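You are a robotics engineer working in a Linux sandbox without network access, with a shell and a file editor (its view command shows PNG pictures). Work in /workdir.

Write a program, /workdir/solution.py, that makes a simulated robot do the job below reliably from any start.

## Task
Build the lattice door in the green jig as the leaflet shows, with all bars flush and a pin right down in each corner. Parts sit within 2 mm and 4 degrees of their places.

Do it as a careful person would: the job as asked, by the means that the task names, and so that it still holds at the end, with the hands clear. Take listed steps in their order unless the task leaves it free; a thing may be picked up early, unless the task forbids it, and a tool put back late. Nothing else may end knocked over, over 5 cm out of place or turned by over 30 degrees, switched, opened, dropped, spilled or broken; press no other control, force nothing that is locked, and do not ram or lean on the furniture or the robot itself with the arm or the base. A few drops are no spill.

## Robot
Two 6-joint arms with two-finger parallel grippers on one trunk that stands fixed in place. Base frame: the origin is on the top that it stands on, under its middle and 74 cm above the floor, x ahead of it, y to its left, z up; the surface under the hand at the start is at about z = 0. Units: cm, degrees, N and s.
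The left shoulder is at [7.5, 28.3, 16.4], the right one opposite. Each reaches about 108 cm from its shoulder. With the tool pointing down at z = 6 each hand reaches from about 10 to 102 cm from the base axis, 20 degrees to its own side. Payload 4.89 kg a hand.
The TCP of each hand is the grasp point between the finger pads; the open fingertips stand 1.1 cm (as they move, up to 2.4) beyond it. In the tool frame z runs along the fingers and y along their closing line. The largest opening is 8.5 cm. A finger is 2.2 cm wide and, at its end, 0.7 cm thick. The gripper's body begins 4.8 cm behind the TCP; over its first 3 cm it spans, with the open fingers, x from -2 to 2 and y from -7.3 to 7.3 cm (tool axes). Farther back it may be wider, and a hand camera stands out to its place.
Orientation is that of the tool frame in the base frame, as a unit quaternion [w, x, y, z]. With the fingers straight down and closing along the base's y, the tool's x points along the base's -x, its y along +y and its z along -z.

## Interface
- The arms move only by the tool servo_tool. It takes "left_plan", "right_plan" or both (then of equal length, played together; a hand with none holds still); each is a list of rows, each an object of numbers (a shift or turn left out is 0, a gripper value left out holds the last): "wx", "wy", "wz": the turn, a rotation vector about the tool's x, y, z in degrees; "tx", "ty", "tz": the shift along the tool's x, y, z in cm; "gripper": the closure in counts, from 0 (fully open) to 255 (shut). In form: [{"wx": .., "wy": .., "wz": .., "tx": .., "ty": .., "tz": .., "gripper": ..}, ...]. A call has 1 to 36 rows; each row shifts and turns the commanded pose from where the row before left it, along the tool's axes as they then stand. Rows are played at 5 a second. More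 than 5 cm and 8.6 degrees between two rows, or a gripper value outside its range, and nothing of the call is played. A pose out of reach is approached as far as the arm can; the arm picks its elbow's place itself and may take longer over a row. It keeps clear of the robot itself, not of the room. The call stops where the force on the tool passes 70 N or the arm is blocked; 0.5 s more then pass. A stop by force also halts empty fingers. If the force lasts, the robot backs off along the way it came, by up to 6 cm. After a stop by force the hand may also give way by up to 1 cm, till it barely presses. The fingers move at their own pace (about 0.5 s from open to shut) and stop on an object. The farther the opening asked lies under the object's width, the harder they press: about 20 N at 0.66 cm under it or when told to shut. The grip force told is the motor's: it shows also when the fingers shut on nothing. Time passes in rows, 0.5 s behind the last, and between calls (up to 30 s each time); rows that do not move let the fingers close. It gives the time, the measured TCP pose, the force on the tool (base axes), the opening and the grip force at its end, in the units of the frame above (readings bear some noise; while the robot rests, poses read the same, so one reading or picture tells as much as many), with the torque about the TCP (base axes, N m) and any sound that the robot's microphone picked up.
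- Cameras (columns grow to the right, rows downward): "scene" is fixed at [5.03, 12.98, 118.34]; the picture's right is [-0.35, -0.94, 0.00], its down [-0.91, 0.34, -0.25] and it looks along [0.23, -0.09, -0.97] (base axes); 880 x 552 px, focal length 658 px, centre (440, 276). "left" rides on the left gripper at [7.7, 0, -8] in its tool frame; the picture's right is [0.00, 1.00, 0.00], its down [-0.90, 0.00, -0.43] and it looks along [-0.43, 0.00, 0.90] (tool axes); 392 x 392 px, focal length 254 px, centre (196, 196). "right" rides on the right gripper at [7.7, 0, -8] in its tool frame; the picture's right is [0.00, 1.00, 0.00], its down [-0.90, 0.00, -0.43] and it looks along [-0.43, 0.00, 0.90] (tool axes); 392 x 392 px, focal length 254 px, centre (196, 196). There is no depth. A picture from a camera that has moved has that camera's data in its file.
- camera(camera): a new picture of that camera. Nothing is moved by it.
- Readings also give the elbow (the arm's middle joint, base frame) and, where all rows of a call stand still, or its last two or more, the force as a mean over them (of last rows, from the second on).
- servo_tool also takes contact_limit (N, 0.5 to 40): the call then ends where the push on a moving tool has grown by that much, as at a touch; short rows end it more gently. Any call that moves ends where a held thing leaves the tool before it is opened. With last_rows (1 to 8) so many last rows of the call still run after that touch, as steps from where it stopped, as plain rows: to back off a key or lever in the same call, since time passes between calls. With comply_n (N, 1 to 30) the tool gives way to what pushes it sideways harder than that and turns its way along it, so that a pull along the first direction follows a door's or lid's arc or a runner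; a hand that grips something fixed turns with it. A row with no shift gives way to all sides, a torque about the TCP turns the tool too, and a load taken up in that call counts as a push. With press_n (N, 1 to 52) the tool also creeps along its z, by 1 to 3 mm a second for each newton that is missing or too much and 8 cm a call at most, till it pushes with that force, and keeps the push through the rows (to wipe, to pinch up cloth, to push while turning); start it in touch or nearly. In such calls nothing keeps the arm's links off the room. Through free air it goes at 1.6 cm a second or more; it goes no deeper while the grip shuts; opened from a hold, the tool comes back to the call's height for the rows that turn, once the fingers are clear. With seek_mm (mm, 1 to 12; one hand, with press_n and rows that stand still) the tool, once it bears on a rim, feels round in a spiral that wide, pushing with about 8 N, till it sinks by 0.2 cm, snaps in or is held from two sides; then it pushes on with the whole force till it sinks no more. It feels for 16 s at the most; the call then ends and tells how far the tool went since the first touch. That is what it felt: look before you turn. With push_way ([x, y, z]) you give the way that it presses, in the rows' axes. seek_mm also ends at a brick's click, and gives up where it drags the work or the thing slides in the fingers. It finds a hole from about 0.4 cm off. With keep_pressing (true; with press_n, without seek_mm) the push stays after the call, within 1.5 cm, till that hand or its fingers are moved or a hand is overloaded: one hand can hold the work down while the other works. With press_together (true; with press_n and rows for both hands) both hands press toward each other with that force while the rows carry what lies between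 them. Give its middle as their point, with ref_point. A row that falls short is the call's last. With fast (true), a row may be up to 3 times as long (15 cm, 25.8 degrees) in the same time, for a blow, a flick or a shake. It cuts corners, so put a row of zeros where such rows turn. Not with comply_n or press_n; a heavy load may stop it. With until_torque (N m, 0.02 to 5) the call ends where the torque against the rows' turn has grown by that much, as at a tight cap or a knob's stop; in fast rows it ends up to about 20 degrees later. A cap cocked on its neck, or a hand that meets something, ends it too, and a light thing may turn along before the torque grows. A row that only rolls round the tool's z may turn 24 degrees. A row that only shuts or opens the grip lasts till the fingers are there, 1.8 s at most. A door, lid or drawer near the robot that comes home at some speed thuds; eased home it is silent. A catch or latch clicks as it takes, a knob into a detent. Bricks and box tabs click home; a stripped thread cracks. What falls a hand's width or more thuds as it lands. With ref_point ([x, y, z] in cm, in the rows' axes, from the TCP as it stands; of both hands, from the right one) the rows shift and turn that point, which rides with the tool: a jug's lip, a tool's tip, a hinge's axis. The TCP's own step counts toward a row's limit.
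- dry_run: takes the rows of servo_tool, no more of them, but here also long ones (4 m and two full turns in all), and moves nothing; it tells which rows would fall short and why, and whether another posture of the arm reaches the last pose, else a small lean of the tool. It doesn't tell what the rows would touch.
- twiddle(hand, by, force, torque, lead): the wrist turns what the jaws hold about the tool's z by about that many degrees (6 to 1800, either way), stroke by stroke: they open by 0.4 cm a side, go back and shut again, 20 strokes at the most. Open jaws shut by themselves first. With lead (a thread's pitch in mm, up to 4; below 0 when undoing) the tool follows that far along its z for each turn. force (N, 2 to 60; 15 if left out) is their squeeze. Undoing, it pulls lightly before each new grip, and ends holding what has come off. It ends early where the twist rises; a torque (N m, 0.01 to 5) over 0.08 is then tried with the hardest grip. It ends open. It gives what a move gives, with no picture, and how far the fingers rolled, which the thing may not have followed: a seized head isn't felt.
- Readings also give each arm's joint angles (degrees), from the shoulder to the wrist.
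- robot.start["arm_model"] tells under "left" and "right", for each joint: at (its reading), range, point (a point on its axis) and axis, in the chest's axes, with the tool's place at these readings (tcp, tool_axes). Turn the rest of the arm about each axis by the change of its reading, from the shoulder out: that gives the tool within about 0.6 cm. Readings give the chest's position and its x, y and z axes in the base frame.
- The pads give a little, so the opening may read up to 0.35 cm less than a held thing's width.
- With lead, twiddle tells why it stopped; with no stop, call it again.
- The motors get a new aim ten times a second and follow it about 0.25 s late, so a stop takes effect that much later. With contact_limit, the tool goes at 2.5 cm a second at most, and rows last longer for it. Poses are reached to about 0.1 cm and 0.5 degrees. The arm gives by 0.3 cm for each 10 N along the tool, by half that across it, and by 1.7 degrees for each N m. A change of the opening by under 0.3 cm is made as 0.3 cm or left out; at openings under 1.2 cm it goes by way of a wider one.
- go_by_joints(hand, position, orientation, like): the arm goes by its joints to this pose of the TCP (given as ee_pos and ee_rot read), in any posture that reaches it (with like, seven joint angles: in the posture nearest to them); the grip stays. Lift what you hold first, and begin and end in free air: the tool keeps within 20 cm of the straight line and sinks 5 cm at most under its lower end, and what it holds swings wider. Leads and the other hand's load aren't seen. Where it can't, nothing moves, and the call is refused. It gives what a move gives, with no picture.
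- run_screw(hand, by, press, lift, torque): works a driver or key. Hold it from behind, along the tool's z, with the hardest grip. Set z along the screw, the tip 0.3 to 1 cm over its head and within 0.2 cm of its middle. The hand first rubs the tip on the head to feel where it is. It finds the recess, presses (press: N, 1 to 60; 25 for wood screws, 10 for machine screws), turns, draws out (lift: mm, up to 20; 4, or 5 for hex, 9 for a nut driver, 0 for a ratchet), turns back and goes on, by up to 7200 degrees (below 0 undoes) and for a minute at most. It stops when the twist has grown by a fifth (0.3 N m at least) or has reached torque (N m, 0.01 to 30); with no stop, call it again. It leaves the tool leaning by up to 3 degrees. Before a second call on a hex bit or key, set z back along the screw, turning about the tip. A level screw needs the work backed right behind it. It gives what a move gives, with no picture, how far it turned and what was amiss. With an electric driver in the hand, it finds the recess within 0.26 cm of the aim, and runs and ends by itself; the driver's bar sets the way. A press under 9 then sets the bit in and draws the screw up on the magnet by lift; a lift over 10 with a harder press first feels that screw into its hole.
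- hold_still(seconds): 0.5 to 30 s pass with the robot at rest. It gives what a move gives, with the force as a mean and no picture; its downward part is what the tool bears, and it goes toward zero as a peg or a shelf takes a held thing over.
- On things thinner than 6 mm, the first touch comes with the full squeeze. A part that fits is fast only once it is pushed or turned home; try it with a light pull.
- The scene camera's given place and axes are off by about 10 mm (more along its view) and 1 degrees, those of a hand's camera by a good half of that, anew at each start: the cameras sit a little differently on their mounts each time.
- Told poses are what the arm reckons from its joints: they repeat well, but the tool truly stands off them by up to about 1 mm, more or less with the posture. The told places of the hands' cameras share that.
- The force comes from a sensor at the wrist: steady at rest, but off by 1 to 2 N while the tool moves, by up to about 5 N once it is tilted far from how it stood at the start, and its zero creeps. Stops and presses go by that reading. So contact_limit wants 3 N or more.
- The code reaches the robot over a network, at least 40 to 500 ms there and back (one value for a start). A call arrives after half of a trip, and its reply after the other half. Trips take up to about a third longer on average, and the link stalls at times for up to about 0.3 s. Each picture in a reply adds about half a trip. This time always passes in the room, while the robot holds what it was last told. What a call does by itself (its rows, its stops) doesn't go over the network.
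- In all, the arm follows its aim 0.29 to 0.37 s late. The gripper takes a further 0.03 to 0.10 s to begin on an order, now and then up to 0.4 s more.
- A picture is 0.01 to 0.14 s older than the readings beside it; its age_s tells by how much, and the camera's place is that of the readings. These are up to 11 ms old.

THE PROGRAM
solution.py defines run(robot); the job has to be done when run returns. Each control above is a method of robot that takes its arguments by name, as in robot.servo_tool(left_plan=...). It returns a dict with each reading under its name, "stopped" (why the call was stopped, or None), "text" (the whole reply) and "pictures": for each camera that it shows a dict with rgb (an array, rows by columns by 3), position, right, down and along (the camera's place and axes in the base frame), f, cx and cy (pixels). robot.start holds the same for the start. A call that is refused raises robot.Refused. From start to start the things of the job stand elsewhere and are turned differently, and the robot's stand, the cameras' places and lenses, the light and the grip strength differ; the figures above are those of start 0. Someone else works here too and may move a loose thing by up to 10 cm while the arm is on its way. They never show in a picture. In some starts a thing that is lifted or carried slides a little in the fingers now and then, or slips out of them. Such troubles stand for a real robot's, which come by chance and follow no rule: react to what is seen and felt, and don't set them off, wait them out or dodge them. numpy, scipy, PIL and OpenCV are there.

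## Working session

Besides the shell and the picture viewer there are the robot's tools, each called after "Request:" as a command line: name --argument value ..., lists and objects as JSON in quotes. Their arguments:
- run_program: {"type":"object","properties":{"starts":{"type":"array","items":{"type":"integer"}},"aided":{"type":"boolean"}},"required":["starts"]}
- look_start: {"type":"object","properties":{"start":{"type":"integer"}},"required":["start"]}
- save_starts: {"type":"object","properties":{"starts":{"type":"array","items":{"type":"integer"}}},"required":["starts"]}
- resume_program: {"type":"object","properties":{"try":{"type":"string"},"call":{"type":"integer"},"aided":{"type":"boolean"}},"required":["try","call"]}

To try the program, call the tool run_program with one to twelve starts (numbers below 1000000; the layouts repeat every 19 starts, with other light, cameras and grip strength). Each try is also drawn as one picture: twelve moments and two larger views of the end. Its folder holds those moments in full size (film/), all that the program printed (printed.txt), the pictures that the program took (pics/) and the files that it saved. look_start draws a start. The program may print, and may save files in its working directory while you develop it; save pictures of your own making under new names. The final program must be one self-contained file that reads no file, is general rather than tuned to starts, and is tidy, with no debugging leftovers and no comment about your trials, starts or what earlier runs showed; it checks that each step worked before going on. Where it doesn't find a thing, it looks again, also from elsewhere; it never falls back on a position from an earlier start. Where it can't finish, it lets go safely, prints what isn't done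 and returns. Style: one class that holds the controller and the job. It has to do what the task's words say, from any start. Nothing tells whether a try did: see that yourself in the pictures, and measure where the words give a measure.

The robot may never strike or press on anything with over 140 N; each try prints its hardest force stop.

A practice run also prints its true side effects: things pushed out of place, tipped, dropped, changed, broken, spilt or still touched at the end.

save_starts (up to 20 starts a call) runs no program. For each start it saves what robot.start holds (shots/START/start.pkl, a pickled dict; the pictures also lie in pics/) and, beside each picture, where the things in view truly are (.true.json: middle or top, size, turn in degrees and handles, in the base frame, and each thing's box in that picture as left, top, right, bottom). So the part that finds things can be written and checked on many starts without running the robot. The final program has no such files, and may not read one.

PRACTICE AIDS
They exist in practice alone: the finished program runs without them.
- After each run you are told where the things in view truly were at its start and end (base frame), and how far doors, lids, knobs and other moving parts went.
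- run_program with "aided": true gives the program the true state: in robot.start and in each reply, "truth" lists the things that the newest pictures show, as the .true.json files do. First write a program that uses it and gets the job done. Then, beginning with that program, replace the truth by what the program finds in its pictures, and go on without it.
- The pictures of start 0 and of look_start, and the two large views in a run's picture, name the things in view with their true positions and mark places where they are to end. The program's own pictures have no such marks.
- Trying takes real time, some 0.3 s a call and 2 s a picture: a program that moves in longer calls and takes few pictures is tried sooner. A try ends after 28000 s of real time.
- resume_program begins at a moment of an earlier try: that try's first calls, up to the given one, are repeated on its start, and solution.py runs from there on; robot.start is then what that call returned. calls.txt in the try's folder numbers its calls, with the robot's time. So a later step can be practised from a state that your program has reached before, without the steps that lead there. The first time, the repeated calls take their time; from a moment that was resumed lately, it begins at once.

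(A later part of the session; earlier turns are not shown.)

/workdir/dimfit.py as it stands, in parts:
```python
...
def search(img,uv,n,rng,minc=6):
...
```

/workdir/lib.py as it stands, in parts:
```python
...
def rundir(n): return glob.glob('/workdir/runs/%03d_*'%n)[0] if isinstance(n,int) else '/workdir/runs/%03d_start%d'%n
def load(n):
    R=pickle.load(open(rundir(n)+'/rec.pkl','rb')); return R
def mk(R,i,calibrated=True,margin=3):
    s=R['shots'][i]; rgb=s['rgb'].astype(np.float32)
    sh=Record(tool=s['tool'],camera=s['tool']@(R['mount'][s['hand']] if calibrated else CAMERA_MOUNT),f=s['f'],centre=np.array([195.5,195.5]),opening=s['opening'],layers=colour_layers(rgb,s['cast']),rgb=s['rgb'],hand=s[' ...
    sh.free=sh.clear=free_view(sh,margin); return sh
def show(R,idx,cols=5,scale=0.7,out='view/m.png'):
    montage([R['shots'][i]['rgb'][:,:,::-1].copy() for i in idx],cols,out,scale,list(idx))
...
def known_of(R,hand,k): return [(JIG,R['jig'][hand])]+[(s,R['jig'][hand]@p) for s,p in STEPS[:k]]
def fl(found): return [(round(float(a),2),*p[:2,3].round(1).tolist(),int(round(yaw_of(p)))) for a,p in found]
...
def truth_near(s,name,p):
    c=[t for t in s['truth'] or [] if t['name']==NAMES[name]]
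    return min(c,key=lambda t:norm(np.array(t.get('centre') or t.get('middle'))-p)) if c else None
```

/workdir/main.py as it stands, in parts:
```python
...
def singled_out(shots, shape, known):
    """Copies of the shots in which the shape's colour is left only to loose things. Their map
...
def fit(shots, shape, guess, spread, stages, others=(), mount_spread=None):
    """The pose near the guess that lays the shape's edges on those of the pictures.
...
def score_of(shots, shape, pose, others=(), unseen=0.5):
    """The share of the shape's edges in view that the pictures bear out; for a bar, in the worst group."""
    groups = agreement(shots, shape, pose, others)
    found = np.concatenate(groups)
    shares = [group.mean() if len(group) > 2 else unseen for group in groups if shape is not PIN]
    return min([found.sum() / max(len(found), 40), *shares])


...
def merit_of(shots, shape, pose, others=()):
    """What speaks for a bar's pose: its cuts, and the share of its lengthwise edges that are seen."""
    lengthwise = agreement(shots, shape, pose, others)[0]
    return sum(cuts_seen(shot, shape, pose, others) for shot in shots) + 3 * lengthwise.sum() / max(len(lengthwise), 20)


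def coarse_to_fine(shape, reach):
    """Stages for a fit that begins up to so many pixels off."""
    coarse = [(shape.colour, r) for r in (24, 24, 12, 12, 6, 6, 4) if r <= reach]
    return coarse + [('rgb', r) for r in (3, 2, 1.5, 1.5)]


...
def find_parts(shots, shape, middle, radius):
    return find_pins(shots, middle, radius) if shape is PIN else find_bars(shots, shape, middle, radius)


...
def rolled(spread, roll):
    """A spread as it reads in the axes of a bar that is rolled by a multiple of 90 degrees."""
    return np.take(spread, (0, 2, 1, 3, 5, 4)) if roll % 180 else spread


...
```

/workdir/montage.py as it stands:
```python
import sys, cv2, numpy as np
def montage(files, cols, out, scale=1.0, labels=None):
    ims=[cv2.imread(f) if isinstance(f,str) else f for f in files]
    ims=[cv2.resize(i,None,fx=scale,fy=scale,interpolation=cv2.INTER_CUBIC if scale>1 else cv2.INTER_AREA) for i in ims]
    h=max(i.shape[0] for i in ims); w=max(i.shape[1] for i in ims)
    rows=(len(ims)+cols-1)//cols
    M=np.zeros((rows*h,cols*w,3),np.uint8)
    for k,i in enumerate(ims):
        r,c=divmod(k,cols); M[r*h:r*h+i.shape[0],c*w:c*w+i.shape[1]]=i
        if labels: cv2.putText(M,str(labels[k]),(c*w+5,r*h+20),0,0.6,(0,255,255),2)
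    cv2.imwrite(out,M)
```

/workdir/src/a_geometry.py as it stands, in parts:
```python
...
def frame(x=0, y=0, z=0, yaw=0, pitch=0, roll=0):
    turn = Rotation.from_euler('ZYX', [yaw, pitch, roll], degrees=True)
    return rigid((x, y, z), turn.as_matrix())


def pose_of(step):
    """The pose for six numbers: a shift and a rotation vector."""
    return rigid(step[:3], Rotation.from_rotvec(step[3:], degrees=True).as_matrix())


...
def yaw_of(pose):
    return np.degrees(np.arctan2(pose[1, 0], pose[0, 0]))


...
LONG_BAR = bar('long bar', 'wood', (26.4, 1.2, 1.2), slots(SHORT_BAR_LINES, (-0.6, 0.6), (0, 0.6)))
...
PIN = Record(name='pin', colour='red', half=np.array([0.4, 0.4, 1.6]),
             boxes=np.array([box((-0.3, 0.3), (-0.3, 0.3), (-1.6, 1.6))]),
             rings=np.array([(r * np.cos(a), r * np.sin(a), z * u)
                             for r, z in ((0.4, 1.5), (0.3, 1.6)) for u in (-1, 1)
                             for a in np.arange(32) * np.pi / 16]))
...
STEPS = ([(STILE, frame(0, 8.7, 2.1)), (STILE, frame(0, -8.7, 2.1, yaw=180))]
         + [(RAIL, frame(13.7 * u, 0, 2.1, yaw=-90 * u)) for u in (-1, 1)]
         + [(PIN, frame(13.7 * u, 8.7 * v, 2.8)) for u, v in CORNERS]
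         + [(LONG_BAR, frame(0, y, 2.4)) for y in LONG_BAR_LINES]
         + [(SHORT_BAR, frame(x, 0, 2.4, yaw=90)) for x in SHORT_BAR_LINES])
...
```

```bash
cd /workdir && sed -n 320,620p src/e_job.py; cat src/z_dev.py; cat exp/plain.py
```

```text
    def choose_grasp(self, shape, pose, shots, place, failed):
        """The easiest grasp, in the part's frame, that is clear of other things and serves its place; or None.
        A part that may sit in something has to come straight up."""
        grasps, costs, widths = grasps_of(shape)
        tools, rise = pose @ grasps, 2 * (pose[2, 3] > 1.8)
        costs += np.abs(wrapped(twist_of(self.hand, tools) - twist_of(self.hand, self.here))) / 200
        for width in np.unique(widths):
            these, opening = widths == width, width + FINGER_PLAY
            costs[these] += np.max([awkwardness(self.hand, raised(tools[these], height), opening, self.leaflet)
                                    for height in (0, rise)], axis=0)
            these &= costs < 100
            if these.any():
                costs[these] += obstruction(tools[these], opening, shots, self.known())
        for tool in failed:
            costs += 8 * (norm(tools[:, :3] - tool[:3], axis=(1, 2)) < 2.5)
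        best = np.argsort(costs)[:60]
        at_place = np.min([awkwardness(self.hand, end @ grasps[best], 3, self.leaflet)
                           for end in equal_places(shape, place)], axis=0)
        costs[best] += at_place.clip(0, 12) * [can_seat(shape, grasp) for grasp in grasps[best]]
        for _ in range(10):
            choice = min(best, key=costs.item)
            tool = tools[choice]
            if costs[choice] > 40:
                break
            if self.way_to(standoff(tool), widths[choice] + FINGER_PLAY, (tool, raised(tool, rise))):
                self.note('grasp', costs[choice], step_between(DOWN, grasps[choice]))
                return grasps[choice]
            costs += 2 * (norm(tools[:, :3] - tool[:3], axis=(1, 2)) < 1)
            costs[choice] = np.inf
        self.note('no grasp', np.sort(costs)[:4])
        return None

    def close_on(self, tool, width):
        """Goes in to a grasp and shuts the fingers. Tells whether they hold something of this width."""
        start = self.here
        self.approach(tool @ frame(z=-2.2), tool, 6)
        if self.is_at(tool):
            self.note('at grasp', step_between(tool, self.here))
            self.play([grip(0)])
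            if abs(self.opening[self.hand] - width) < 0.3:
                return True
            self.play([grip(max(width, self.opening[self.hand]) + FINGER_PLAY)])
        self.move(start, 2)
        return False

    def pick(self, shape, pose, shots, grasp):
        """Takes the part, after a last look at it. Tells whether it is in the hand."""
        width, known = width_in(shape, grasp), self.known()
        if not self.travel(standoff(pose @ grasp), width + FINGER_PLAY):
            return False
        shot = self.shoot()
        spread = (0.1, 0.1, 0.03, 0.3, 0.3, 0.01) if shape is PIN else (0.2, 0.2, 0.02, 0.1, 0.1, 0.5)
        new = fit([*shots, shot], shape, pose, spread, coarse_to_fine(shape, 0), known)
        self.note('late look', step_between(pose, new), score_of([shot], shape, new, known, unseen=1))
        pose = new
        if score_of([shot], shape, pose, known, unseen=1) < 0.35 or not self.close_on(pose @ grasp, width):
            return False
        error = step_between(pose @ grasp, self.here) * (1, 0, 1, 0, 1, 0)
        self.load = Record(shape=shape, held=inv(grasp @ pose_of(error)))
        self.taken.append((shape, pose))
        return True

    def fetch(self, shape, lead, place):
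        """Takes the part at or near a lead with the hand that suits it. Tells whether it is in the hand."""
        hands = sorted(BASES, key=lambda hand: norm(lead[:2, 3] - BASES[hand]) + 30 * (hand != self.hand))
        failed = []
        while hands and len(failed) < 4:
            self.work_with(hands[0])
            seen = self.examine_pin(lead) if shape is PIN else self.examine_bar(shape, lead)
            if seen is None:
                return False
            lead, shots = seen
            grasp = self.choose_grasp(shape, lead, shots, self.jig[self.hand] @ place, failed)
            if grasp is None:
                hands.pop(0)
            elif self.pick(shape, lead, shots, grasp):
                return True
            else:
                failed.append(lead @ grasp)
        return False

    # ------------------------------------------------------------ holding a part

    def holds(self):
        """Whether the part is still in the hand. A lost one is forgotten."""
        if self.load and self.opening[self.hand] < width_in(self.load.shape, inv(self.load.held)) - 0.35:
            self.load = None
        return self.load is not None

    def measure_load(self):
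        """Measures how the part sits in the fingers. Tells whether that is about as it was thought to."""
        shot, shape = self.shoot(), self.load.shape
        if shape is PIN:
            return True
        guess = shot.tool @ self.load.held
        pose = held_bar(shot, shape, guess)
        turned = fit_any_face([shot], shape, pose, (0.05, 0.05, 0.05, 0.1, 0.1, 0.1), 0)
        self.note('in hand', step_between(guess, pose), round(score_of([shot], shape, pose, unseen=1), 2),
                  step_between(pose, turned)[3:].round(), round(merit_of([shot], shape, turned) - merit_of([shot], shape, pose), 2))
        if (merit_of([shot], shape, turned) > merit_of([shot], shape, pose) + 0.3
                and abs(width_in(shape, inv(turned) @ shot.tool) - shot.opening) < 0.35):
            pose = turned
        self.load.held = inv(shot.tool) @ pose
        change = step_between(guess, pose)
        return norm(change[:3]) < 0.5 and norm(change[3:]) < 3

    def carry(self, ends):
        """Brings the held part over the handiest of these poses. Returns that one, or None if it did not get there."""
        tools = ends @ inv(self.load.held)
        choice = self.handiest(tools)
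        arrived = self.travel(raised(tools[choice], self.travel_height() - self.height_at(tools[choice])))
        return ends[choice] if self.holds() and arrived else None

    def hand_over(self):
        """Passes the held bar to the other hand, which takes it by a neighbouring face."""
        giver, taker, load = self.hand, OTHER[self.hand], self.load
        grasps, costs, widths = grasps_of(load.shape)
        own = inv(load.held)
        square = np.abs(grasps[:, 1:3, 2] @ unit(own[1:3, 2])) < 0.3
        apart = np.abs(grasps[:, 0, 3] - own[0, 3]) - 2.4 * abs(own[0, 2]) > 4.5
        choices = np.flatnonzero(square & apart & (np.abs(grasps[:, 0, 2]) < 0.1))
        poses = np.array([meeting_pose(giver, own, grasp) for grasp in grasps[choices]])
        costs = (costs[choices] + awkwardness(giver, poses @ own, 3, self.leaflet)
                 + awkwardness(taker, poses @ grasps[choices], 3, self.leaflet))
        grasp, width = grasps[choices][costs.argmin()], widths[choices][costs.argmin()]
        self.note('hand over', costs.min(), step_between(DOWN, own), step_between(DOWN, grasp))
        if not (self.travel(poses[costs.argmin()] @ own) and self.holds() and self.measure_load()):
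            return
        pose = self.here @ load.held
        self.hand, self.load = taker, None
        passed = self.travel(standoff(pose @ grasp, 5), width + 2) and self.close_on(pose @ grasp, width)
        if passed:
            load.held, self.hand = inv(self.here) @ pose, giver
            self.play([grip(self.opening[giver] + 2)])
            self.move(self.here @ frame(z=-6), 2)
        self.work_with(taker if passed else giver)
        self.load = load

    def let_go(self):
        """Opens the fingers and draws them off the part."""
        load, self.load = self.load, None
        top = placed(self.here @ load.held, corners_of(np.outer(load.shape.half, (-1, 1))))[:, 2].max()
        rise = top + 0.6 - lowest(self.here[None], hand_balls(0)[:4])[0]
        lift = rows_for(self.here, self.path([self.here, raised(self.here, rise)], 1.2))
        self.play([grip(self.opening[self.hand] + FINGER_PLAY), *lift])

    def set_down(self):
        """Lays the held part down gently in the middle of the jig, a lattice bar across the frame,
        and makes it the next lead. Tells whether it was still in the hand for that."""
        shape = self.load.shape
        if shape is PIN:
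            ends = [frame(yaw=yaw, pitch=pitch) @ frame(yaw=spin)
                    for yaw, pitch, spin in product(range(0, 360, 30), (0, 90, 180), (0, 180))]
        else:
            ends = [frame(yaw=yaw + 90 * (shape.colour == 'wood'), roll=roll)
                    for yaw, roll in product((0, 180), (0, 90, 180, 270))]
        self.carry(self.jig[self.hand] @ np.array(ends))
        if not self.holds():
            return False
        floor = raised(self.here, -self.height_at(self.here))
        self.approach(raised(floor, min(FRAME_TOP + 1.5, self.height_at(self.here))), floor, 4)
        self.leads.setdefault(shape.name, []).insert(0, self.here @ self.load.held)
        self.let_go()
        return True

    # ------------------------------------------------------------ seating a part

    def insert(self, end):
        """Lowers the held part into its place, feeling round where it catches. Returns how far it stays short."""
        shape, held = self.load.shape, self.load.held
        goal = end @ inv(held)
        spare = max(0, FRAME_TOP + 0.15 - lowest(goal[None], hand_balls(0))[0]) if shape is PIN else 0
        entry = FRAME_TOP - (end[2, 3] - shape.half[2])
        self.approach(raised(goal, entry + 0.5), raised(goal, spare - 0.1), 7)
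        self.note('down', step_between(end, self.here @ held), spare)
        for radius in (0.12, 0.2, 0.3):
            short = self.here[2, 3] - goal[2, 3]
            if not spare + (0.5 if shape is PIN else 0.12) < short < entry + 0.6 or not self.holds():
                break
            if shape is PIN:
                self.play([{}] * 4, press_n=10, seek_mm=3 + 10 * radius, push_way=(-self.here[2, :3]).tolist())
            else:
                self.press(rows_for(goal, [end @ offset @ inv(held) for offset in wiggle(radius, 2 * radius, 2)]), 7)
            self.note('wiggled', step_between(end, self.here @ held))
        return self.here[2, 3] - goal[2, 3] - spare

    def is_flush(self, shape, target):
        """Presses on the part from above, and tells whether its top is as low as it has to be.
        A short bar is pressed between two long ones."""
        along = np.copysign(1.9, placed(inv(target), self.here[:3, 3])[0]) if shape is SHORT_BAR else 0
        top = placed(target, (along, 0, shape.half[2]))
        self.play([grip(0)])
        height = self.touch(top, 10) - self.table[self.hand] - top[2]
        self.note('top', height)
        return abs(height) < 0.14

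    def shows_in_place(self, shots, shape, target):
        """Whether the pictures show a part in its place."""
        others = [(kind, pose) for kind, pose in self.known() if not np.allclose(pose, target)]
        pose = fit(shots, shape, target, (0.05, 0.05, 0.1, 0.3, 0.5, 0.2), coarse_to_fine(shape, 0), others)
        self.note('in place', shape.name, step_between(target, pose), round(score_of(shots, shape, pose, others, unseen=1), 2))
        return score_of(shots, shape, pose, others, unseen=1) > 0.5

    def lies_in_place(self, shape, place):
        """Whether a part is in its place, by a close look and a touch."""
        target = self.jig[self.hand] @ place
        if not self.shows_in_place([self.look(target[:3, 3], shape.half.max() + 14, pitch=20)], shape, target):
            return False
        tools = np.array([frame(*target[:2, 3], TRAVEL_HEIGHT + tip_length(0), yaw_of(target) + turn) @ DOWN
                          for turn in range(0, 360, 30 if shape is PIN else 180)])
        return self.travel(tools[self.handiest(tools)], 0) and self.is_flush(shape, target)

    def seat(self, shape, place):
        """Puts the held part into its place. Tells whether it is there; if not, it is the next lead."""
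        tries = 0
        for _ in range(9):
            target, grasp = self.jig[self.hand] @ place, inv(self.load.held)
            if shape is not PIN and not by_its_top(grasp):
                self.hand_over()
            elif not can_seat(shape, grasp) or tries == 3:
                break
            elif (end := self.carry(equal_places(shape, target))) is not None and self.measure_load():
                tries += 1
                if self.insert(end) < 0.7 and self.holds():
                    self.let_go()
                    if self.is_flush(shape, target):
                        return True
            if not self.holds():
                break
        if self.holds() and self.set_down():
            return False
        spot = self.here[:3, 3]
        if self.lies_in_place(shape, place):
            return True
        self.search_near(shape, spot)
        return False

    # ------------------------------------------------------------ the whole job

    def prepare(self):
        """Parks both hands, then has each get to know the jig and its side of the table."""
        plans = {f'{hand}_plan': rows_for(self.tool[hand], wound(np.linspace(
            unwound(hand, self.tool[hand]), unwound(hand, PARKING[hand]), 21)[1:])) for hand in BASES}
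        self.take_in(self.robot.servo_tool(**plans))
        for hand in ('right', 'left'):
            self.work_with(hand)
            self.calibrate()
            self.survey()

    def install(self, shape, place):
        """Finds a part of this shape and seats it in its place in the jig."""
        self.fresh_surveys = 0
        for _ in range(16):
            lead = self.next_lead(shape)
            if lead is None:
                break
            if self.fetch(shape, lead, place) and self.seat(shape, place):
                self.built.append((shape, place))
                return
        raise RuntimeError(f'no {shape.name} could be found and seated')

    def inspect(self):
        """Looks over the finished door, and puts back any part that has left its place."""
        jig = self.jig[self.hand]
        shots = [self.look(placed(jig, (x, 0, FRAME_TOP)), 24, yaw, 15) for x, yaw in ((-7, -35), (7, 35))]
        for shape, place in STEPS:
            if not self.shows_in_place(shots, shape, jig @ place) and not self.lies_in_place(shape, place):
                self.built = [step for step in self.built if step[1] is not place]
                self.install(shape, place)

    def run(self):
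        """Builds the door. If that fails, lays down what is held and tells what is not done."""
        try:
            self.prepare()
            for shape, place in STEPS:
                self.install(shape, place)
            self.inspect()
            self.park()
            print('The door is built.')
        except (RuntimeError, self.robot.Refused) as problem:
            missing = [shape.name for shape, place in STEPS if all(place is not done for _, done in self.built)]
            print(f'Stopped: {problem}. Not in place: {", ".join(missing) or "nothing"}.')
            with suppress(RuntimeError, self.robot.Refused):
                if self.holds():
                    self.set_down()
                self.park()


def run(robot):
    LatticeDoor(robot).run()


# ======== development harness
import pickle, json, os, time, traceback
np.set_printoptions(precision=3, suppress=True, linewidth=200)
SHAPES = {s.name: s for s in (JIG, STILE, RAIL, LONG_BAR, SHORT_BAR, PIN)}

class Pk(pickle.Pickler):
    def persistent_id(s, o):
        if isinstance(o, Record):
            for k, v in SHAPES.items():
                if o is v: return k
class Unpk(pickle.Unpickler):
    def persistent_load(s, k): return SHAPES[k]

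class Spy:
    def __init__(s, robot):
        s.r = robot; s.start = robot.start; s.Refused = robot.Refused; s.n = 0; s.log = []; s.t0 = time.time()
    def __getattr__(s, name):
        def call(**k):
            s.n += 1
            try: r = getattr(s.r, name)(**k)
            except Exception as e:
                print('  #%d %s REFUSED %s' % (s.n, name, e)); raise
            h = 'left' if 'left_plan' in k or k.get('hand') == 'left' or k.get('camera') == 'left' else 'right'
            ex = [a for a in r['text'].split('\n') if a and not a.startswith(('time_s', 'left_', 'right_', 'chest', 'left joints', 'right joints'))]
            opts = {a: b for a, b in k.items() if not a.endswith('_plan') and a != 'push_way'}
            if 'left_ee_pos' in r and name != 'dry_run':
                print('  #%d %s[%d] %s t=%.0f p=%s F=%s T=%s w=%s/%s %s %s' % (s.n, h[0], len(k.get(h + '_plan', [])), opts or '', r['time_s'], r[h + '_ee_pos'], r.get(h + '_mean force') or r[h + '_force'], r[h + '_ft_torque'], r[h + '_grip_width'], r[h + '_finger_force'], ('STOPPED ' + r['stopped'][:90]) if r['stopped'] else '', ' / '.join(a for a in ex if not a.startswith(('stopped in', 'stops so far')))[:200]))
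            elif name == 'dry_run': print('  #%d dry %s' % (s.n, r['text'][:260].replace('\n', ' / ')))
            s.log.append((name, k, {a: b for a, b in r.items()}))
            return r
        return call

class Dev(LatticeDoor):
    shots = []; base = 0
    def shoot(s):
        hand = s.hand; shot = super().shoot(); shot.n = s.robot.n
        pic = s.robot.log[-1][2]['pictures'][hand]
        s.shots.append(dict(n=shot.n, hand=hand, tool=shot.tool, camera=shot.camera, opening=shot.opening, f=shot.f, rgb=pic['rgb'], cast=s.cast[hand], truth=s.robot.log[-1][2].get('truth'), k=len(s.built), load=s.load and (s.load.shape.name, s.load.held)))
        shot.raw = pic['rgb']
        print('  #%d shot %d' % (shot.n, len(s.shots) - 1))
        return shot
    def prepare(s):
        super().prepare(); s.snapshot('prepared')
    def install(s, shape, place):
        super().install(shape, place); s.snapshot('done ' + shape.name)
    def snapshot(s, tag):
        st = {k: v for k, v in s.__dict__.items() if k not in ('robot',)}
        st['surveys'] = [Record(**{k: v for k, v in x.__dict__.items() if k not in ('layers', 'free', 'clear')}) for x in s.surveys]
        with open('state_%d.pkl' % (s.robot.n + s.base), 'wb') as f: Pk(f).dump(st)
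        print('== %s at call %d (real %.0f s, cpu %.0f s)' % (tag, s.robot.n + s.base, time.time() - s.robot.t0, time.process_time()))
    def restore(s, path):
        s.__dict__.update(Unpk(open(path, 'rb')).load()); s.take_in(s.robot.start)
        s.base = int(path.split('_')[-1][:-4])
        for x in s.surveys: x.layers = colour_layers(x.raw.astype(np.float32), s.cast[x.hand]); x.free = x.clear = free_view(x, 3)

def run(robot):
    import sys, io
    out = sys.stdout; log = open('log.txt', 'w'); sys.stdout = log
    spy = Spy(robot); job = Dev(spy)
    try:
        experiment(job)
    except Exception:
        print(traceback.format_exc())
    finally:
        pickle.dump(dict(shots=job.shots, built=[(a.name, b) for a, b in job.built], mount=job.mount, jig=job.jig, leaflet=job.leaflet), open('rec.pkl', 'wb'))
        print('real', time.time() - spy.t0, 'calls', spy.n)
        sys.stdout = out; log.close(); print('built', len(job.built), open('log.txt').read().strip().split('\n')[-3:])

def experiment(job):
    LatticeDoor.run(job)
```

```bash
cd /workdir && cat inhand.py t3.py chk.py; cat lg.sh ev.sh seg.sh
```

```text
exec(open('lib.py').read())
import re
run=int(sys.argv[1])
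for d in sorted(glob.glob('runs/%03d_start*'%run),key=lambda d:int(d.split('start')[1])):
    st=int(d.split('start')[1]); R=load((run,st)); L=open(d+'/log.txt').read().split('\n')
    for k,l in enumerate(L):
        if not l.startswith('    in hand'): continue
        i=int(L[k-1].split()[-1]); s=R['shots'][i]; e=np.array(re.search(r'\[([^]]*)\]',l)[1].split(),float)
        g=s['tool']@s['load'][1]; p=g@pose_of(e); t=truth_near(s,s['load'][0],g[:3,3])
        if t is None: continue
        tilt=abs(np.degrees(np.arcsin(p[2,0]))); dz=p[2,3]-t['centre'][2]
        if abs(e[4])>1.5 or abs(e[2])>0.15 or abs(tilt-t['tilt'])>1.5 or abs(dz)>0.2:
            nxt=[x for x in L[k+1:k+4] if 'down' in x]
            print(st,i,s['load'][0],'change z %.2f pitch %.1f'%(e[2],e[4]),'| est tilt %.1f truth %s'%(tilt,t['tilt']),'dz err %.2f'%dz, 'xy',(p[:2,3]-t['centre'][:2]).round(2),'BAD' if abs(tilt-t['tilt'])>1.5 or abs(dz)>0.25 else '', nxt[0].split()[-6:-4] if nxt else '')
exec(open('stub.py').read())
R=load((10,1))
j,st=job_for(R,0,'left'); replay(j,R,[23]); t=time.time()
pose,shots=j.examine_bar(STILE,frame(36.4,38.4,0.9,-4)); print(time.time()-t); t=time.time()
g=j.choose_grasp(STILE,pose,shots,j.jig['left']@STEPS[0][1],[]); print(time.time()-t)
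j,st=job_for(R,1,'left'); replay(j,R,[42,43]); t=time.time()
pose,shots=j.examine_bar(STILE,frame(25.8,14.6,0.9,132)); print(time.time()-t); t=time.time()
g=j.choose_grasp(STILE,pose,shots,j.jig['left']@STEPS[1][1],[]); print(time.time()-t)
j,st=job_for(R,0,'left'); print('drop view'); print(fl(find_parts(singled_out([mk(R,25)],STILE,j.known()),STILE,(31,25),24)))
R=load((10,0))
for idx,lead,k in (([37,38],(26.3,-24.8),4),([42,43],(24,-15.6),4),([51,52],(49.7,-8.3),4),([41,46],(43.7,-3.7),4)):
    j,st=job_for(R,k,'right'); replay(j,R,idx+idx[1:]); t=time.time()
    r=j.examine_pin(frame(*lead,1.6)); print(time.time()-t); t=time.time()
    if r: g=j.choose_grasp(PIN,*r,j.jig['right']@STEPS[k][1],[]); print(time.time()-t)
print('hand over')
for shape,place in (STEPS[0],STEPS[2],STEPS[8],STEPS[11]):
  for roll in (90,180,270):
    j,st=job_for(R,0,'left'); st.verbose=roll==90 and shape is SHORT_BAR
    pose=frame(35,35,shape.half[1 if roll%180 else 2],10,roll=roll); sh=mk(R,14)
    sh.layers['red']*=0; sh.layers['wood']*=0
    g=j.choose_grasp(shape,pose,[sh],j.jig['left']@place,[]); j.travel(pose@g); st.w['left']=j.opening['left']=width_in(shape,g)
    j.load=Record(shape=shape,held=inv(g),source=pose); j.measure_load=lambda:True
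    def close_on(tool,width): j.move(tool,2); st.w[j.hand]=j.opening[j.hand]=width; return True
    j.close_on=close_on
    for _ in range(4):
        if not can_seat(shape,inv(j.load.held)): j.hand_over()
    print(shape.name,roll,can_seat(shape,inv(j.load.held)))
j.set_down()
exec(open('lib.py').read())
run=int(sys.argv[1])
for d in sorted(glob.glob('runs/%03d_start*'%run),key=lambda d:int(d.split('start')[1])):
    st=int(d.split('start')[1]); R=load((run,st)); jig=R['jig']['right']
    T=[t for s in R['shots'][-2:] for t in s['truth'] or []]
    worst=[];miss=[]
    for shape,place in STEPS:
        tgt=jig@place; c=[t for t in T if t['name']==NAMES[shape.name]]
        if not c: miss.append(shape.name); continue
        t=min(c,key=lambda t:norm(np.array(t['centre'])-tgt[:3,3]))
        e=np.array(t['centre'])-tgt[:3,3]
        if norm(e)>1: miss.append(shape.name); continue
        worst.append((norm(e[:2]),abs(e[2]),min(t['tilt'],180-t['tilt']) if shape is PIN else t['tilt']))
    log=open(d+'/log.txt').read()
    ins=[float(l.split()[-1]) for l in log.split('\n') if 'in place' in l][-15:]
    tops=[float(l.split()[-1]) for l in log.split('\n') if l.startswith('    top')]
    print(st,'seen',len(worst),'miss',miss,'worst xy,z,tilt',np.max(worst,axis=0),'min final score',min(ins),'tops',np.round([min(tops),max(tops)],2),len(tops))
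#!/bin/bash
# lg.sh RUN START : condensed log
grep -v '^  #' runs/$1_start$2/log.txt | cut -c1-${3:-170}
#!/bin/bash
# notable events
grep -n 'STOPPED\|out of reach\|REFUSED\|no grasp\|hand over\|propped\|Error\|^==' runs/$1_start$2/log.txt | sed 's/F=\[[^]]*\] T=\[[^]]*\]//' | cut -c1-${3:-230}
#!/bin/bash
sed -n "$3,$4p" runs/$1_start$2/log.txt | sed 's/ T=\[[^]]*\]//; s/STOPPED stopped in \(row [0-9]*\)[^:]*: the force on the tool changed.*/TOUCH \1/' | cut -c1-${5:-175}
```

```bash
cd /workdir && python inhand.py 16 2>&1 | tail -80
```

```text
3 55 long bar change z -0.12 pitch 15.9 | est tilt 16.1 truth 16 dz err -0.00 xy [ 0.02 -0.1 ]  
4 63 long bar change z 0.08 pitch -0.1 | est tilt 0.0 truth 45 dz err 0.01 xy [-0.   -0.11] BAD 
4 64 long bar change z -0.26 pitch -2.8 | est tilt 2.8 truth 2 dz err -0.14 xy [-0.06 -0.06]  ['-0.017', '-0.051']
4 70 short bar change z -0.25 pitch -2.5 | est tilt 2.5 truth 2 dz err -0.03 xy [0.07 0.02]  ['-0.014', '0.356']
4 76 short bar change z -0.22 pitch -2.8 | est tilt 3.0 truth 1 dz err -0.02 xy [-0.18 -0.02] BAD ['0.01', '0.893']
6 58 long bar change z -0.85 pitch 18.9 | est tilt 19.1 truth 20 dz err -0.10 xy [-0.04 -0.05]  
7 31 rail change z -0.28 pitch -26.1 | est tilt 25.7 truth 27 dz err -0.10 xy [-0.08  0.07]  
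12 28 stile change z -0.25 pitch -20.7 | est tilt 20.8 truth 22 dz err -0.27 xy [ 0.06 -0.02] BAD 
12 29 stile change z -0.00 pitch 0.0 | est tilt 0.1 truth 1 dz err -0.25 xy [0.05 0.12] BAD ['-0.028', '0.365']
13 84 short bar change z -0.24 pitch -3.9 | est tilt 3.7 truth 2 dz err -0.05 xy [-0.18 -0.03] BAD 
13 86 short bar change z -0.12 pitch -4.6 | est tilt 4.5 truth 3 dz err -0.06 xy [-0.18 -0.01] BAD 
13 87 short bar change z 0.00 pitch 0.0 | est tilt 0.1 truth 2 dz err -0.11 xy [-0.17 -0.  ] BAD ['0.004', '1.301']
13 90 short bar change z -0.15 pitch 2.1 | est tilt 2.0 truth 1 dz err -0.06 xy [-0.14  0.05]  ['0.051', '1.115']
13 93 short bar change z -0.47 pitch 4.3 | est tilt 4.2 truth 4 dz err -0.02 xy [-0.03 -0.  ]  
15 74 short bar change z -0.78 pitch -5.1 | est tilt 5.0 truth 4 dz err 0.03 xy [-0.16  0.04]  
```

```bash
cd /workdir && cat lib.py stub.py; grep -n 'shot 6[0-5]$' runs/016_start4/log.txt
```

```text
import pickle,time,glob,sys
exec(open('/workdir/main.py').read().replace('def run(robot)','def run_(robot)'))
from montage import montage
np.set_printoptions(precision=3,suppress=True,linewidth=190)
def rundir(n): return glob.glob('/workdir/runs/%03d_*'%n)[0] if isinstance(n,int) else '/workdir/runs/%03d_start%d'%n
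def load(n):
    R=pickle.load(open(rundir(n)+'/rec.pkl','rb')); return R
def mk(R,i,calibrated=True,margin=3):
    s=R['shots'][i]; rgb=s['rgb'].astype(np.float32)
    sh=Record(tool=s['tool'],camera=s['tool']@(R['mount'][s['hand']] if calibrated else CAMERA_MOUNT),f=s['f'],centre=np.array([195.5,195.5]),opening=s['opening'],layers=colour_layers(rgb,s['cast']),rgb=s['rgb'],hand=s['hand'])
    sh.free=sh.clear=free_view(sh,margin); return sh
def show(R,idx,cols=5,scale=0.7,out='view/m.png'):
    montage([R['shots'][i]['rgb'][:,:,::-1].copy() for i in idx],cols,out,scale,list(idx))
def overlay(sh,shape,pose,others=(),sc=2):
    im=cv2.resize(sh.rgb[:,:,::-1],None,fx=sc,fy=sc,interpolation=cv2.INTER_CUBIC)
    _,_,px,n=visible_edges(sh,shape,pose,False,others); off,con=nearest_edges(sh.layers['rgb'],px,n,1.5); a=ramp(con,5,12)*ramp(-np.abs(off),-1.2,-0.6)
    for p,g in zip(px,a): cv2.circle(im,tuple(((p+.5)*sc-.5).round().astype(int).tolist()),1,(0,255,0) if g>.5 else (255,0,255),-1)
    return im
def six(p): return step_between(np.eye(4),p)
def known_of(R,hand,k): return [(JIG,R['jig'][hand])]+[(s,R['jig'][hand]@p) for s,p in STEPS[:k]]
def fl(found): return [(round(float(a),2),*p[:2,3].round(1).tolist(),int(round(yaw_of(p)))) for a,p in found]
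NAMES={'stile':'long frame stile','rail':'short frame rail','long bar':'long lattice bar','short bar':'short lattice bar','pin':'corner pin'}
SH={s.name:s for s in (STILE,RAIL,LONG_BAR,SHORT_BAR,PIN)}
def truth_near(s,name,p):
    c=[t for t in s['truth'] or [] if t['name']==NAMES[name]]
    return min(c,key=lambda t:norm(np.array(t.get('centre') or t.get('middle'))-p)) if c else None
exec(open('lib.py').read())
class Stub:
    class Refused(Exception): pass
    def __init__(s):
        s.tool={h:PARKING[h].copy() for h in BASES}; s.w={h:8.53 for h in BASES}; s.block={h:0 for h in BASES}; s.start=s.reply(); s.verbose=True
    def reply(s):
        r={'stopped':None,'text':'ok'}
        for h in BASES:
            x,y,z,w=Rotation.from_matrix(s.tool[h][:3,:3]).as_quat()
            r[h+'_ee_pos']=s.tool[h][:3,3].tolist(); r[h+'_ee_rot']=[w,x,y,z]; r[h+'_grip_width']=s.w[h]; r[h+'_force']=[0,0,9]
        return r
    def servo_tool(s,**k):
        for h in BASES:
            rows=k.get(h+'_plan',[])
            assert len(rows)<=36
            for r in rows:
                v=np.array([r.get(n,0) for n in ('tx','ty','tz','wx','wy','wz')],float)
                assert norm(v[:3])<=5 and norm(v[3:])<=8.6,v
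                s.tool[h]=s.tool[h]@pose_of(v)
                if 'gripper' in r: s.w[h]=max(8.53*(1-r['gripper']/255),s.block[h])
            if rows and s.verbose: print('  ',h,len(rows),unwound(h,s.tool[h]).round(1),round(s.w[h],2),{a:b for a,b in k.items() if 'plan' not in a})
        return s.reply()
    def dry_run(s,**k): return {'text':'ok'}
def job_for(R,k,hand):
    st=Stub(); j=LatticeDoor(st); j.jig=R['jig']; j.mount=R['mount']; j.leaflet=R['leaflet']; j.table={'left':0,'right':0}; j.built=list(STEPS[:k]); j.hand=hand
    return j,st
def replay(j,R,idx):
    q=list(idx)
    def look(*a,**k): return mk(R,q.pop(0))
    j.look=look; j.shoot=lambda:look()
316:  #221 shot 60
329:  #229 shot 61
334:  #231 shot 62
341:  #235 shot 63
344:  #237 shot 64
355:  #244 shot 65
```

```bash
cd /workdir && ./seg.sh 016 4 322 360 220; cat > t.py <<'E'
exec(open('lib.py').read())
R=load((16,4)); show(R,[61,62,63,64],4,1.0)
for i in (61,62,63): print(i,[t for t in R['shots'][i]['truth'] if t['name']=='long lattice bar'])
E
python t.py
```

```text
  #224 l[3]  t=377 p=[35.06, -15.53, 5.81] F=[-0.1, -1.5, -1.2] w=1.92/0.0  
  #225 l[1]  t=378 p=[35.07, -15.53, 5.81] F=[-0.03, -1.47, -1.05] w=0.0/22.8  
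  #226 l[2] {'contact_limit': 10} t=380 p=[35.06, -14.39, 5.82] F=[-1.1, -2.0, 0.0] w=0.0/23.3  
  #227 l[5] {'press_n': 10} t=381 p=[35.05, -14.38, 5.54] F=[-2.22, 1.14, 8.9] w=0.0/21.6  
    top -0.012663157384261048
== done long bar at call 227 (real 1301 s, cpu 39 s)
  #228 l[15]  t=385 p=[47.34, 18.44, 15.21] F=[-0.6, 0.5, -0.4] w=8.52/0.0  
  #229 shot 61
    leads [(0.87, 45.2, 18.2, 8), (0.64, 32.0, 23.0, 0), (0.23, 20.0, 20.8, 12)]
    seen [  44.761   18.107    0.6     -7.658  123.617 -123.617] 0.79
    grasp 10.141903475941527 [   4.      -1.98    -0.      -0.    -127.279 -127.279]
  #230 l[3]  t=388 p=[48.79, 18.58, 7.18] F=[-0.2, -0.1, 0.4] w=1.92/0.0  
  #231 shot 62
    late look [ 0.001  0.034  0.01  -0.003  0.018  0.036] 0.5139965210996923
  #232 l[10] {'contact_limit': 6} t=392 p=[48.7, 18.58, 2.59] F=[-0.6, -0.7, 0.3] w=1.92/0.1  
    at grasp [ 0.03  -0.006 -0.041 -0.104 -0.086  0.077]
  #233 l[1]  t=393 p=[48.7, 18.58, 2.58] F=[-0.54, -0.54, 0.04] w=1.2/30.8  
    hand over 1.2001665001518436 [  3.97   -2.011  -0.      0.095 127.236 127.236] [  -1.9    -0.     -1.98   -0.     -0.   -180.  ]
  #234 l[10]  t=396 p=[36.97, 1.49, 10.48] F=[-0.8, 5.4, 1.4] w=1.2/31.2  
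  #235 shot 63
    in hand [ 0.008  0.001  0.081 -0.001 -0.079  0.   ] 0.53 [   0. -127.  127.] 1.0
  #236 l[13]  t=400 p=[38.87, -19.1, 10.64] F=[-0.2, -0.2, -0.4] w=1.2/30.9  
  #237 shot 64
    in hand [ 0.039  0.025 -0.261  0.001 -2.849 -0.078] 0.74 [ -0.  -0. 180.] 0.0
  #238 l[9] {'contact_limit': 7} t=404 p=[38.82, -19.06, 4.46] F=[-1.0, -1.6, 1.3] w=1.2/31.0  
    down [-0.014 -0.017 -0.051 -0.083 -0.422 -0.095] 0
  #239 l[3]  t=406 p=[38.81, -19.04, 5.95] F=[-0.7, -1.0, -0.3] w=1.92/0.0  
  #240 l[1]  t=407 p=[38.81, -19.04, 5.95] F=[-0.73, -0.61, -0.24] w=0.0/23.4  
  #241 l[5] {'contact_limit': 10} t=410 p=[38.78, -14.64, 5.7] F=[-0.8, -0.6, 0.5] w=0.0/23.4  
  #242 l[5] {'press_n': 10} t=412 p=[38.78, -14.65, 5.44] F=[-2.18, 1.75, 8.31] w=0.0/20.8  
    top 0.020947831613744583
== done long bar at call 242 (real 1411 s, cpu 42 s)
  #243 l[14]  t=415 p=[33.8, 22.83, 15.34] F=[-0.4, 0.1, -0.2] w=8.52/0.0  
  #244 shot 65
    leads [(0.83, 31.8, 23.0, 2)]
    seen [  31.811   22.943    0.6      0.001    0.    -178.882] 0.93
    grasp 0.33959002273954 [  -0.     -0.     -1.98   -0.     -0.   -180.  ]
  #245 l[3]  t=418 p=[31.82, 22.92, 7.26] F=[-0.4, -0.4, -0.2] w=1.92/0.1  
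  #246 shot 66
61 [{'name': 'long lattice bar', 'centre': [44.7, 18.1, 0.6], 'size': [26.4, 1.2, 1.2], 'yaw': -173.0, 'tilt': 0, 'foot_top_z': [0.0, 1.2]}, {'name': 'long lattice bar', 'centre': [31.8, 22.9, 0.6], 'size': [26.4, 1.2, 1.2], 'yaw': 1.0, 'tilt': 0, 'foot_top_z': [0.0, 1.2]}, {'name': 'long lattice bar', 'centre': [35.1, -15.1, 2.4], 'size': [26.4, 1.2, 1.2], 'yaw': 90.0, 'tilt': 0, 'foot_top_z': [1.8, 3.0]}]
62 [{'name': 'long lattice bar', 'centre': [44.7, 18.1, 0.6], 'size': [26.4, 1.2, 1.2], 'yaw': -173.0, 'tilt': 0, 'foot_top_z': [0.0, 1.2]}, {'name': 'long lattice bar', 'centre': [31.8, 22.9, 0.6], 'size': [26.4, 1.2, 1.2], 'yaw': 1.0, 'tilt': 0, 'foot_top_z': [0.0, 1.2]}, {'name': 'long lattice bar', 'centre': [35.1, -15.1, 2.4], 'size': [26.4, 1.2, 1.2], 'yaw': 90.0, 'tilt': 0, 'foot_top_z': [1.8, 3.0]}]
63 [{'name': 'long lattice bar', 'centre': [33.0, 0.1, 9.1], 'size': [26.4, 1.2, 1.2], 'yaw': -180.0, 'tilt': 45, 'foot_top_z': [8.2, 9.9]}, {'name': 'long lattice bar', 'centre': [31.8, 22.9, 0.6], 'size': [26.4, 1.2, 1.2], 'yaw': 1.0, 'tilt': 0, 'foot_top_z': [0.0, 1.2]}, {'name': 'long lattice bar', 'centre': [35.1, -15.1, 2.4], 'size': [26.4, 1.2, 1.2], 'yaw': 90.0, 'tilt': 0, 'foot_top_z': [1.8, 3.0]}]
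```

View /workdir/view/m.png

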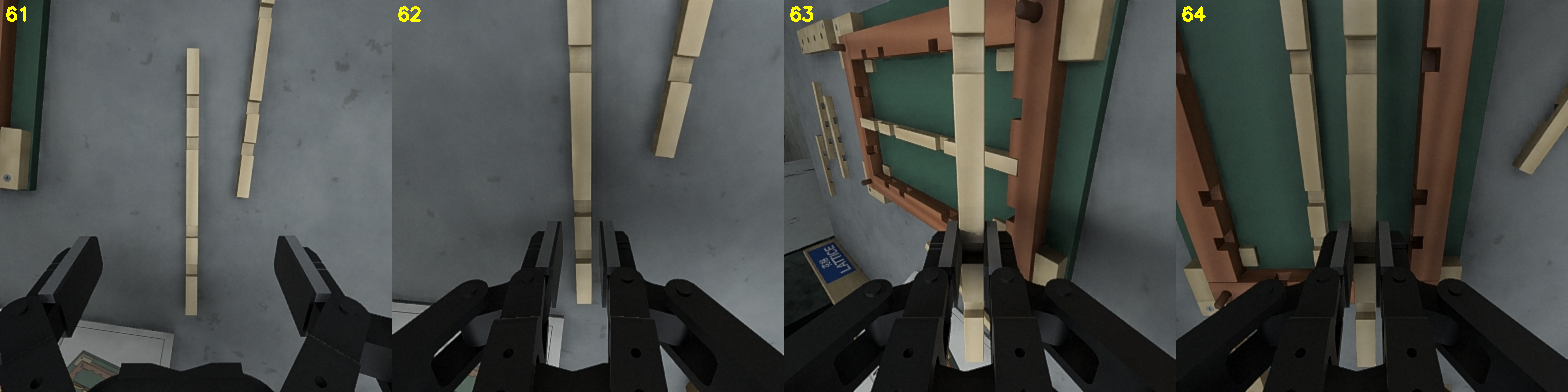

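```bash
cd /workdir && cat > f7.py <<'E'
exec(open('lib.py').read())
import re
from multiprocessing import Pool
def work(a):
    run,st=a
    d=rundir((run,st)); R=load((run,st)); L=open(d+'/log.txt').read().split('\n'); out=[]
    for k,l in enumerate(L):
        if not (l.startswith('    seen') and L[k-1].startswith('    leads') and 'shot' in L[k-2]): continue
        i=int(L[k-2].split()[-1]); s=R['shots'][i]
        if s['k']>=15: continue
        shape=STEPS[s['k']][0]
        if shape is PIN: continue
        p=pose_of(np.array(re.search(r'\[([^]]*)\]',l)[1].split(),float))
        t=truth_near(s,shape.name,p[:3,3])
        if t is None or norm(np.array(t['centre'])-p[:3,3])>1: continue
        known=known_of(R,s['hand'],s['k']); shots=singled_out([mk(R,i)],shape,known)
        guess=frame(*p[:3,3],yaw_of(p)); m=[]
        for roll in (0,90,180,270):
            mm=[]
            for turn in (0,180):
                start=guess@frame(yaw=turn,roll=roll); start[2,3]=shape.half[1 if roll%180 else 2]
                q=fit(shots,shape,start,rolled((1, 1, 0.003, 0.03, 0.03, 2),roll),coarse_to_fine(shape,6),known)
                mm.append(merit_of(shots,shape,q,known))
            m.append(mm)
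        m=np.array(m); out.append((st,i,shape.name,t['tilt'],m.round(2).ravel().tolist(),round(m[0].max()-m[1:].max(),2)))
    return out
if __name__=='__main__':
    jobs=[(16,int(d.split('start')[1])) for d in glob.glob('runs/016_start*')]
    with Pool(4) as p: res=sum(p.map(work,jobs),[])
    res.sort(key=lambda r:r[-1])
    print(len(res))
    for r in res[:25]: print(r)
    print([r for r in res if r[3]>5])
E
nproc; time python f7.py
```

```text
2
142
(14, 29, 'rail', 0, [3.58, 1.45, 3.24, 2.03, 1.77, 1.77, 0.61, 3.28], np.float64(0.3))
(3, 71, 'short bar', 0, [3.0, 3.0, 2.46, 2.1, 1.66, 1.66, 2.1, 2.46], np.float64(0.54))
(13, 88, 'short bar', 0, [3.0, 3.0, 2.43, 2.09, 1.59, 1.59, 2.09, 2.43], np.float64(0.57))
(12, 61, 'short bar', 0, [3.0, 3.0, 2.13, 2.43, 1.59, 1.59, 2.43, 2.13], np.float64(0.57))
(7, 65, 'short bar', 0, [3.0, 3.0, 2.43, 2.13, 1.57, 1.57, 2.13, 2.43], np.float64(0.57))
(7, 73, 'short bar', 0, [3.0, 3.0, 2.43, 2.08, 1.58, 1.58, 2.08, 2.43], np.float64(0.57))
(7, 81, 'short bar', 0, [3.0, 3.0, 2.43, 2.2, 1.58, 1.58, 2.2, 2.43], np.float64(0.57))
(3, 75, 'short bar', 0, [3.0, 3.0, 2.42, 1.73, 1.56, 1.56, 1.73, 2.42], np.float64(0.58))
(13, 91, 'short bar', 0, [3.0, 3.0, 2.41, 2.1, 1.58, 1.58, 2.1, 2.41], np.float64(0.59))
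(17, 66, 'short bar', 0, [3.0, 3.0, 2.41, 2.12, 1.6, 1.6, 2.12, 2.41], np.float64(0.59))
(7, 68, 'short bar', 0, [3.0, 3.0, 2.4, 2.08, 1.58, 1.58, 2.08, 2.4], np.float64(0.6))
(12, 72, 'short bar', 0, [3.0, 3.0, 2.22, 2.07, 1.57, 1.57, 2.07, 2.22], np.float64(0.78))
(9, 69, 'short bar', 0, [3.0, 3.0, 2.04, 2.2, 1.77, 1.77, 2.2, 2.04], np.float64(0.8))
(15, 79, 'short bar', 0, [3.0, 3.0, 2.01, 2.19, 1.6, 1.59, 2.19, 2.01], np.float64(0.81))
(3, 68, 'short bar', 0, [3.0, 3.0, 2.18, 2.01, 1.57, 1.57, 2.01, 2.18], np.float64(0.82))
(18, 70, 'short bar', 0, [3.0, 3.0, 2.01, 2.18, 1.56, 1.56, 2.18, 2.01], np.float64(0.82))
(3, 63, 'short bar', 0, [3.0, 3.0, 2.17, 1.97, 1.57, 1.57, 1.96, 2.17], np.float64(0.83))
(3, 78, 'short bar', 0, [3.0, 3.0, 1.98, 2.17, 1.56, 1.56, 2.17, 1.98], np.float64(0.83))
(6, 72, 'short bar', 0, [3.0, 3.0, 2.16, 2.0, 1.58, 1.58, 2.0, 2.16], np.float64(0.84))
(15, 76, 'short bar', 0, [3.0, 3.0, 1.95, 2.16, 1.59, 1.59, 2.16, 1.95], np.float64(0.84))
(4, 77, 'short bar', 0, [3.0, 3.0, 2.15, 2.0, 1.6, 1.6, 2.0, 2.15], np.float64(0.85))
(14, 68, 'short bar', 0, [3.0, 3.0, 2.15, 1.94, 1.57, 1.57, 1.94, 2.15], np.float64(0.85))
(17, 60, 'short bar', 0, [3.0, 3.0, 2.15, 2.08, 1.59, 1.58, 2.08, 2.13], np.float64(0.85))
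(10, 66, 'short bar', 0, [3.0, 3.0, 2.14, 1.91, 1.57, 1.57, 1.91, 2.14], np.float64(0.86))
(14, 60, 'short bar', 0, [3.0, 3.0, 2.14, 1.91, 1.57, 1.57, 1.91, 2.14], np.float64(0.86))
[]
real	1m20.143s
user	2m36.657s
sys	0m0.840s
```

```bash
cd /workdir && cat > t.py <<'E'
exec(open('lib.py').read())
R=load((16,4)); s=R['shots'][61]; shape=LONG_BAR
known=known_of(R,s['hand'],s['k']); shots=singled_out([mk(R,61)],shape,known)
found=find_parts(shots,shape,(45,18),12); print(fl(found))
rough=found[0][1]
guess=frame(*rough[:3,3],yaw_of(rough))
for roll, turn in product((0, 90, 180, 270), (0, 180)):
    start=guess@frame(yaw=turn,roll=roll); start[2,3]=shape.half[1 if roll%180 else 2]
    q=fit(shots,shape,start,rolled((1, 1, 0.003, 0.03, 0.03, 2),roll),coarse_to_fine(shape,6),known)
    print(roll,turn,q[:3,3],round(yaw_of(q),1),round(merit_of(shots,shape,q,known),2),round(score_of(shots,shape,q,known),2))
E
python t.py
```

```text
[(0.86, 45.0, 18.2, 8), (0.64, 32.0, 23.0, 0), (0.22, 19.8, 20.8, 12)]
0 0 [44.778 18.112  0.6  ] 7.1 4.8 0.73
0 180 [44.778 18.112  0.6  ] -172.9 4.8 0.73
90 0 [44.761 18.107  0.6  ] 7.1 3.44 0.79
90 180 [44.759 18.11   0.6  ] -172.9 3.26 0.58
180 0 [44.761 18.108  0.6  ] 7.1 3.0 0.5
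180 180 [44.761 18.108  0.6  ] -172.9 3.0 0.5
270 0 [44.759 18.11   0.6  ] 7.1 3.26 0.58
270 180 [44.761 18.107  0.6  ] -172.9 3.44 0.79
```

```bash
cd /workdir && cat > t.py <<'E'
exec(open('lib.py').read())
R=load((16,4)); s=R['shots'][61]; shape=LONG_BAR
known=known_of(R,s['hand'],s['k']); shots=singled_out([mk(R,61)],shape,known)
for x in (45.0,45.1,45.2,45.3,45.4,44.4,44.2):
  guess=frame(x,18.2,0.6,8)
  o=[]
  for roll, turn in product((0, 90, 180, 270), (0,)):
    start=guess@frame(yaw=turn,roll=roll); start[2,3]=shape.half[1 if roll%180 else 2]
    q=fit(shots,shape,start,rolled((1, 1, 0.003, 0.03, 0.03, 2),roll),coarse_to_fine(shape,6),known)
    o.append((roll,q[0,3].round(2),round(merit_of(shots,shape,q,known),2)))
  print(x,np.array(o).tolist())
E
python t.py
```

```text
45.0 [[0.0, 44.78, 4.8], [90.0, 44.76, 3.44], [180.0, 44.76, 3.0], [270.0, 44.76, 3.26]]
45.1 [[0.0, 44.78, 4.8], [90.0, 44.76, 3.44], [180.0, 44.76, 3.0], [270.0, 44.76, 3.26]]
45.2 [[0.0, 45.74, 3.39], [90.0, 44.76, 3.44], [180.0, 44.76, 3.0], [270.0, 44.76, 3.26]]
45.3 [[0.0, 45.74, 3.39], [90.0, 44.95, 3.46], [180.0, 44.76, 3.0], [270.0, 44.76, 3.26]]
45.4 [[0.0, 45.74, 3.39], [90.0, 45.73, 3.01], [180.0, 45.4, 3.0], [270.0, 44.97, 3.27]]
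44.4 [[0.0, 44.78, 4.8], [90.0, 44.76, 3.44], [180.0, 44.76, 3.0], [270.0, 44.76, 3.26]]
44.2 [[0.0, 44.78, 4.8], [90.0, 44.76, 3.44], [180.0, 44.76, 3.0], [270.0, 44.76, 3.26]]
```

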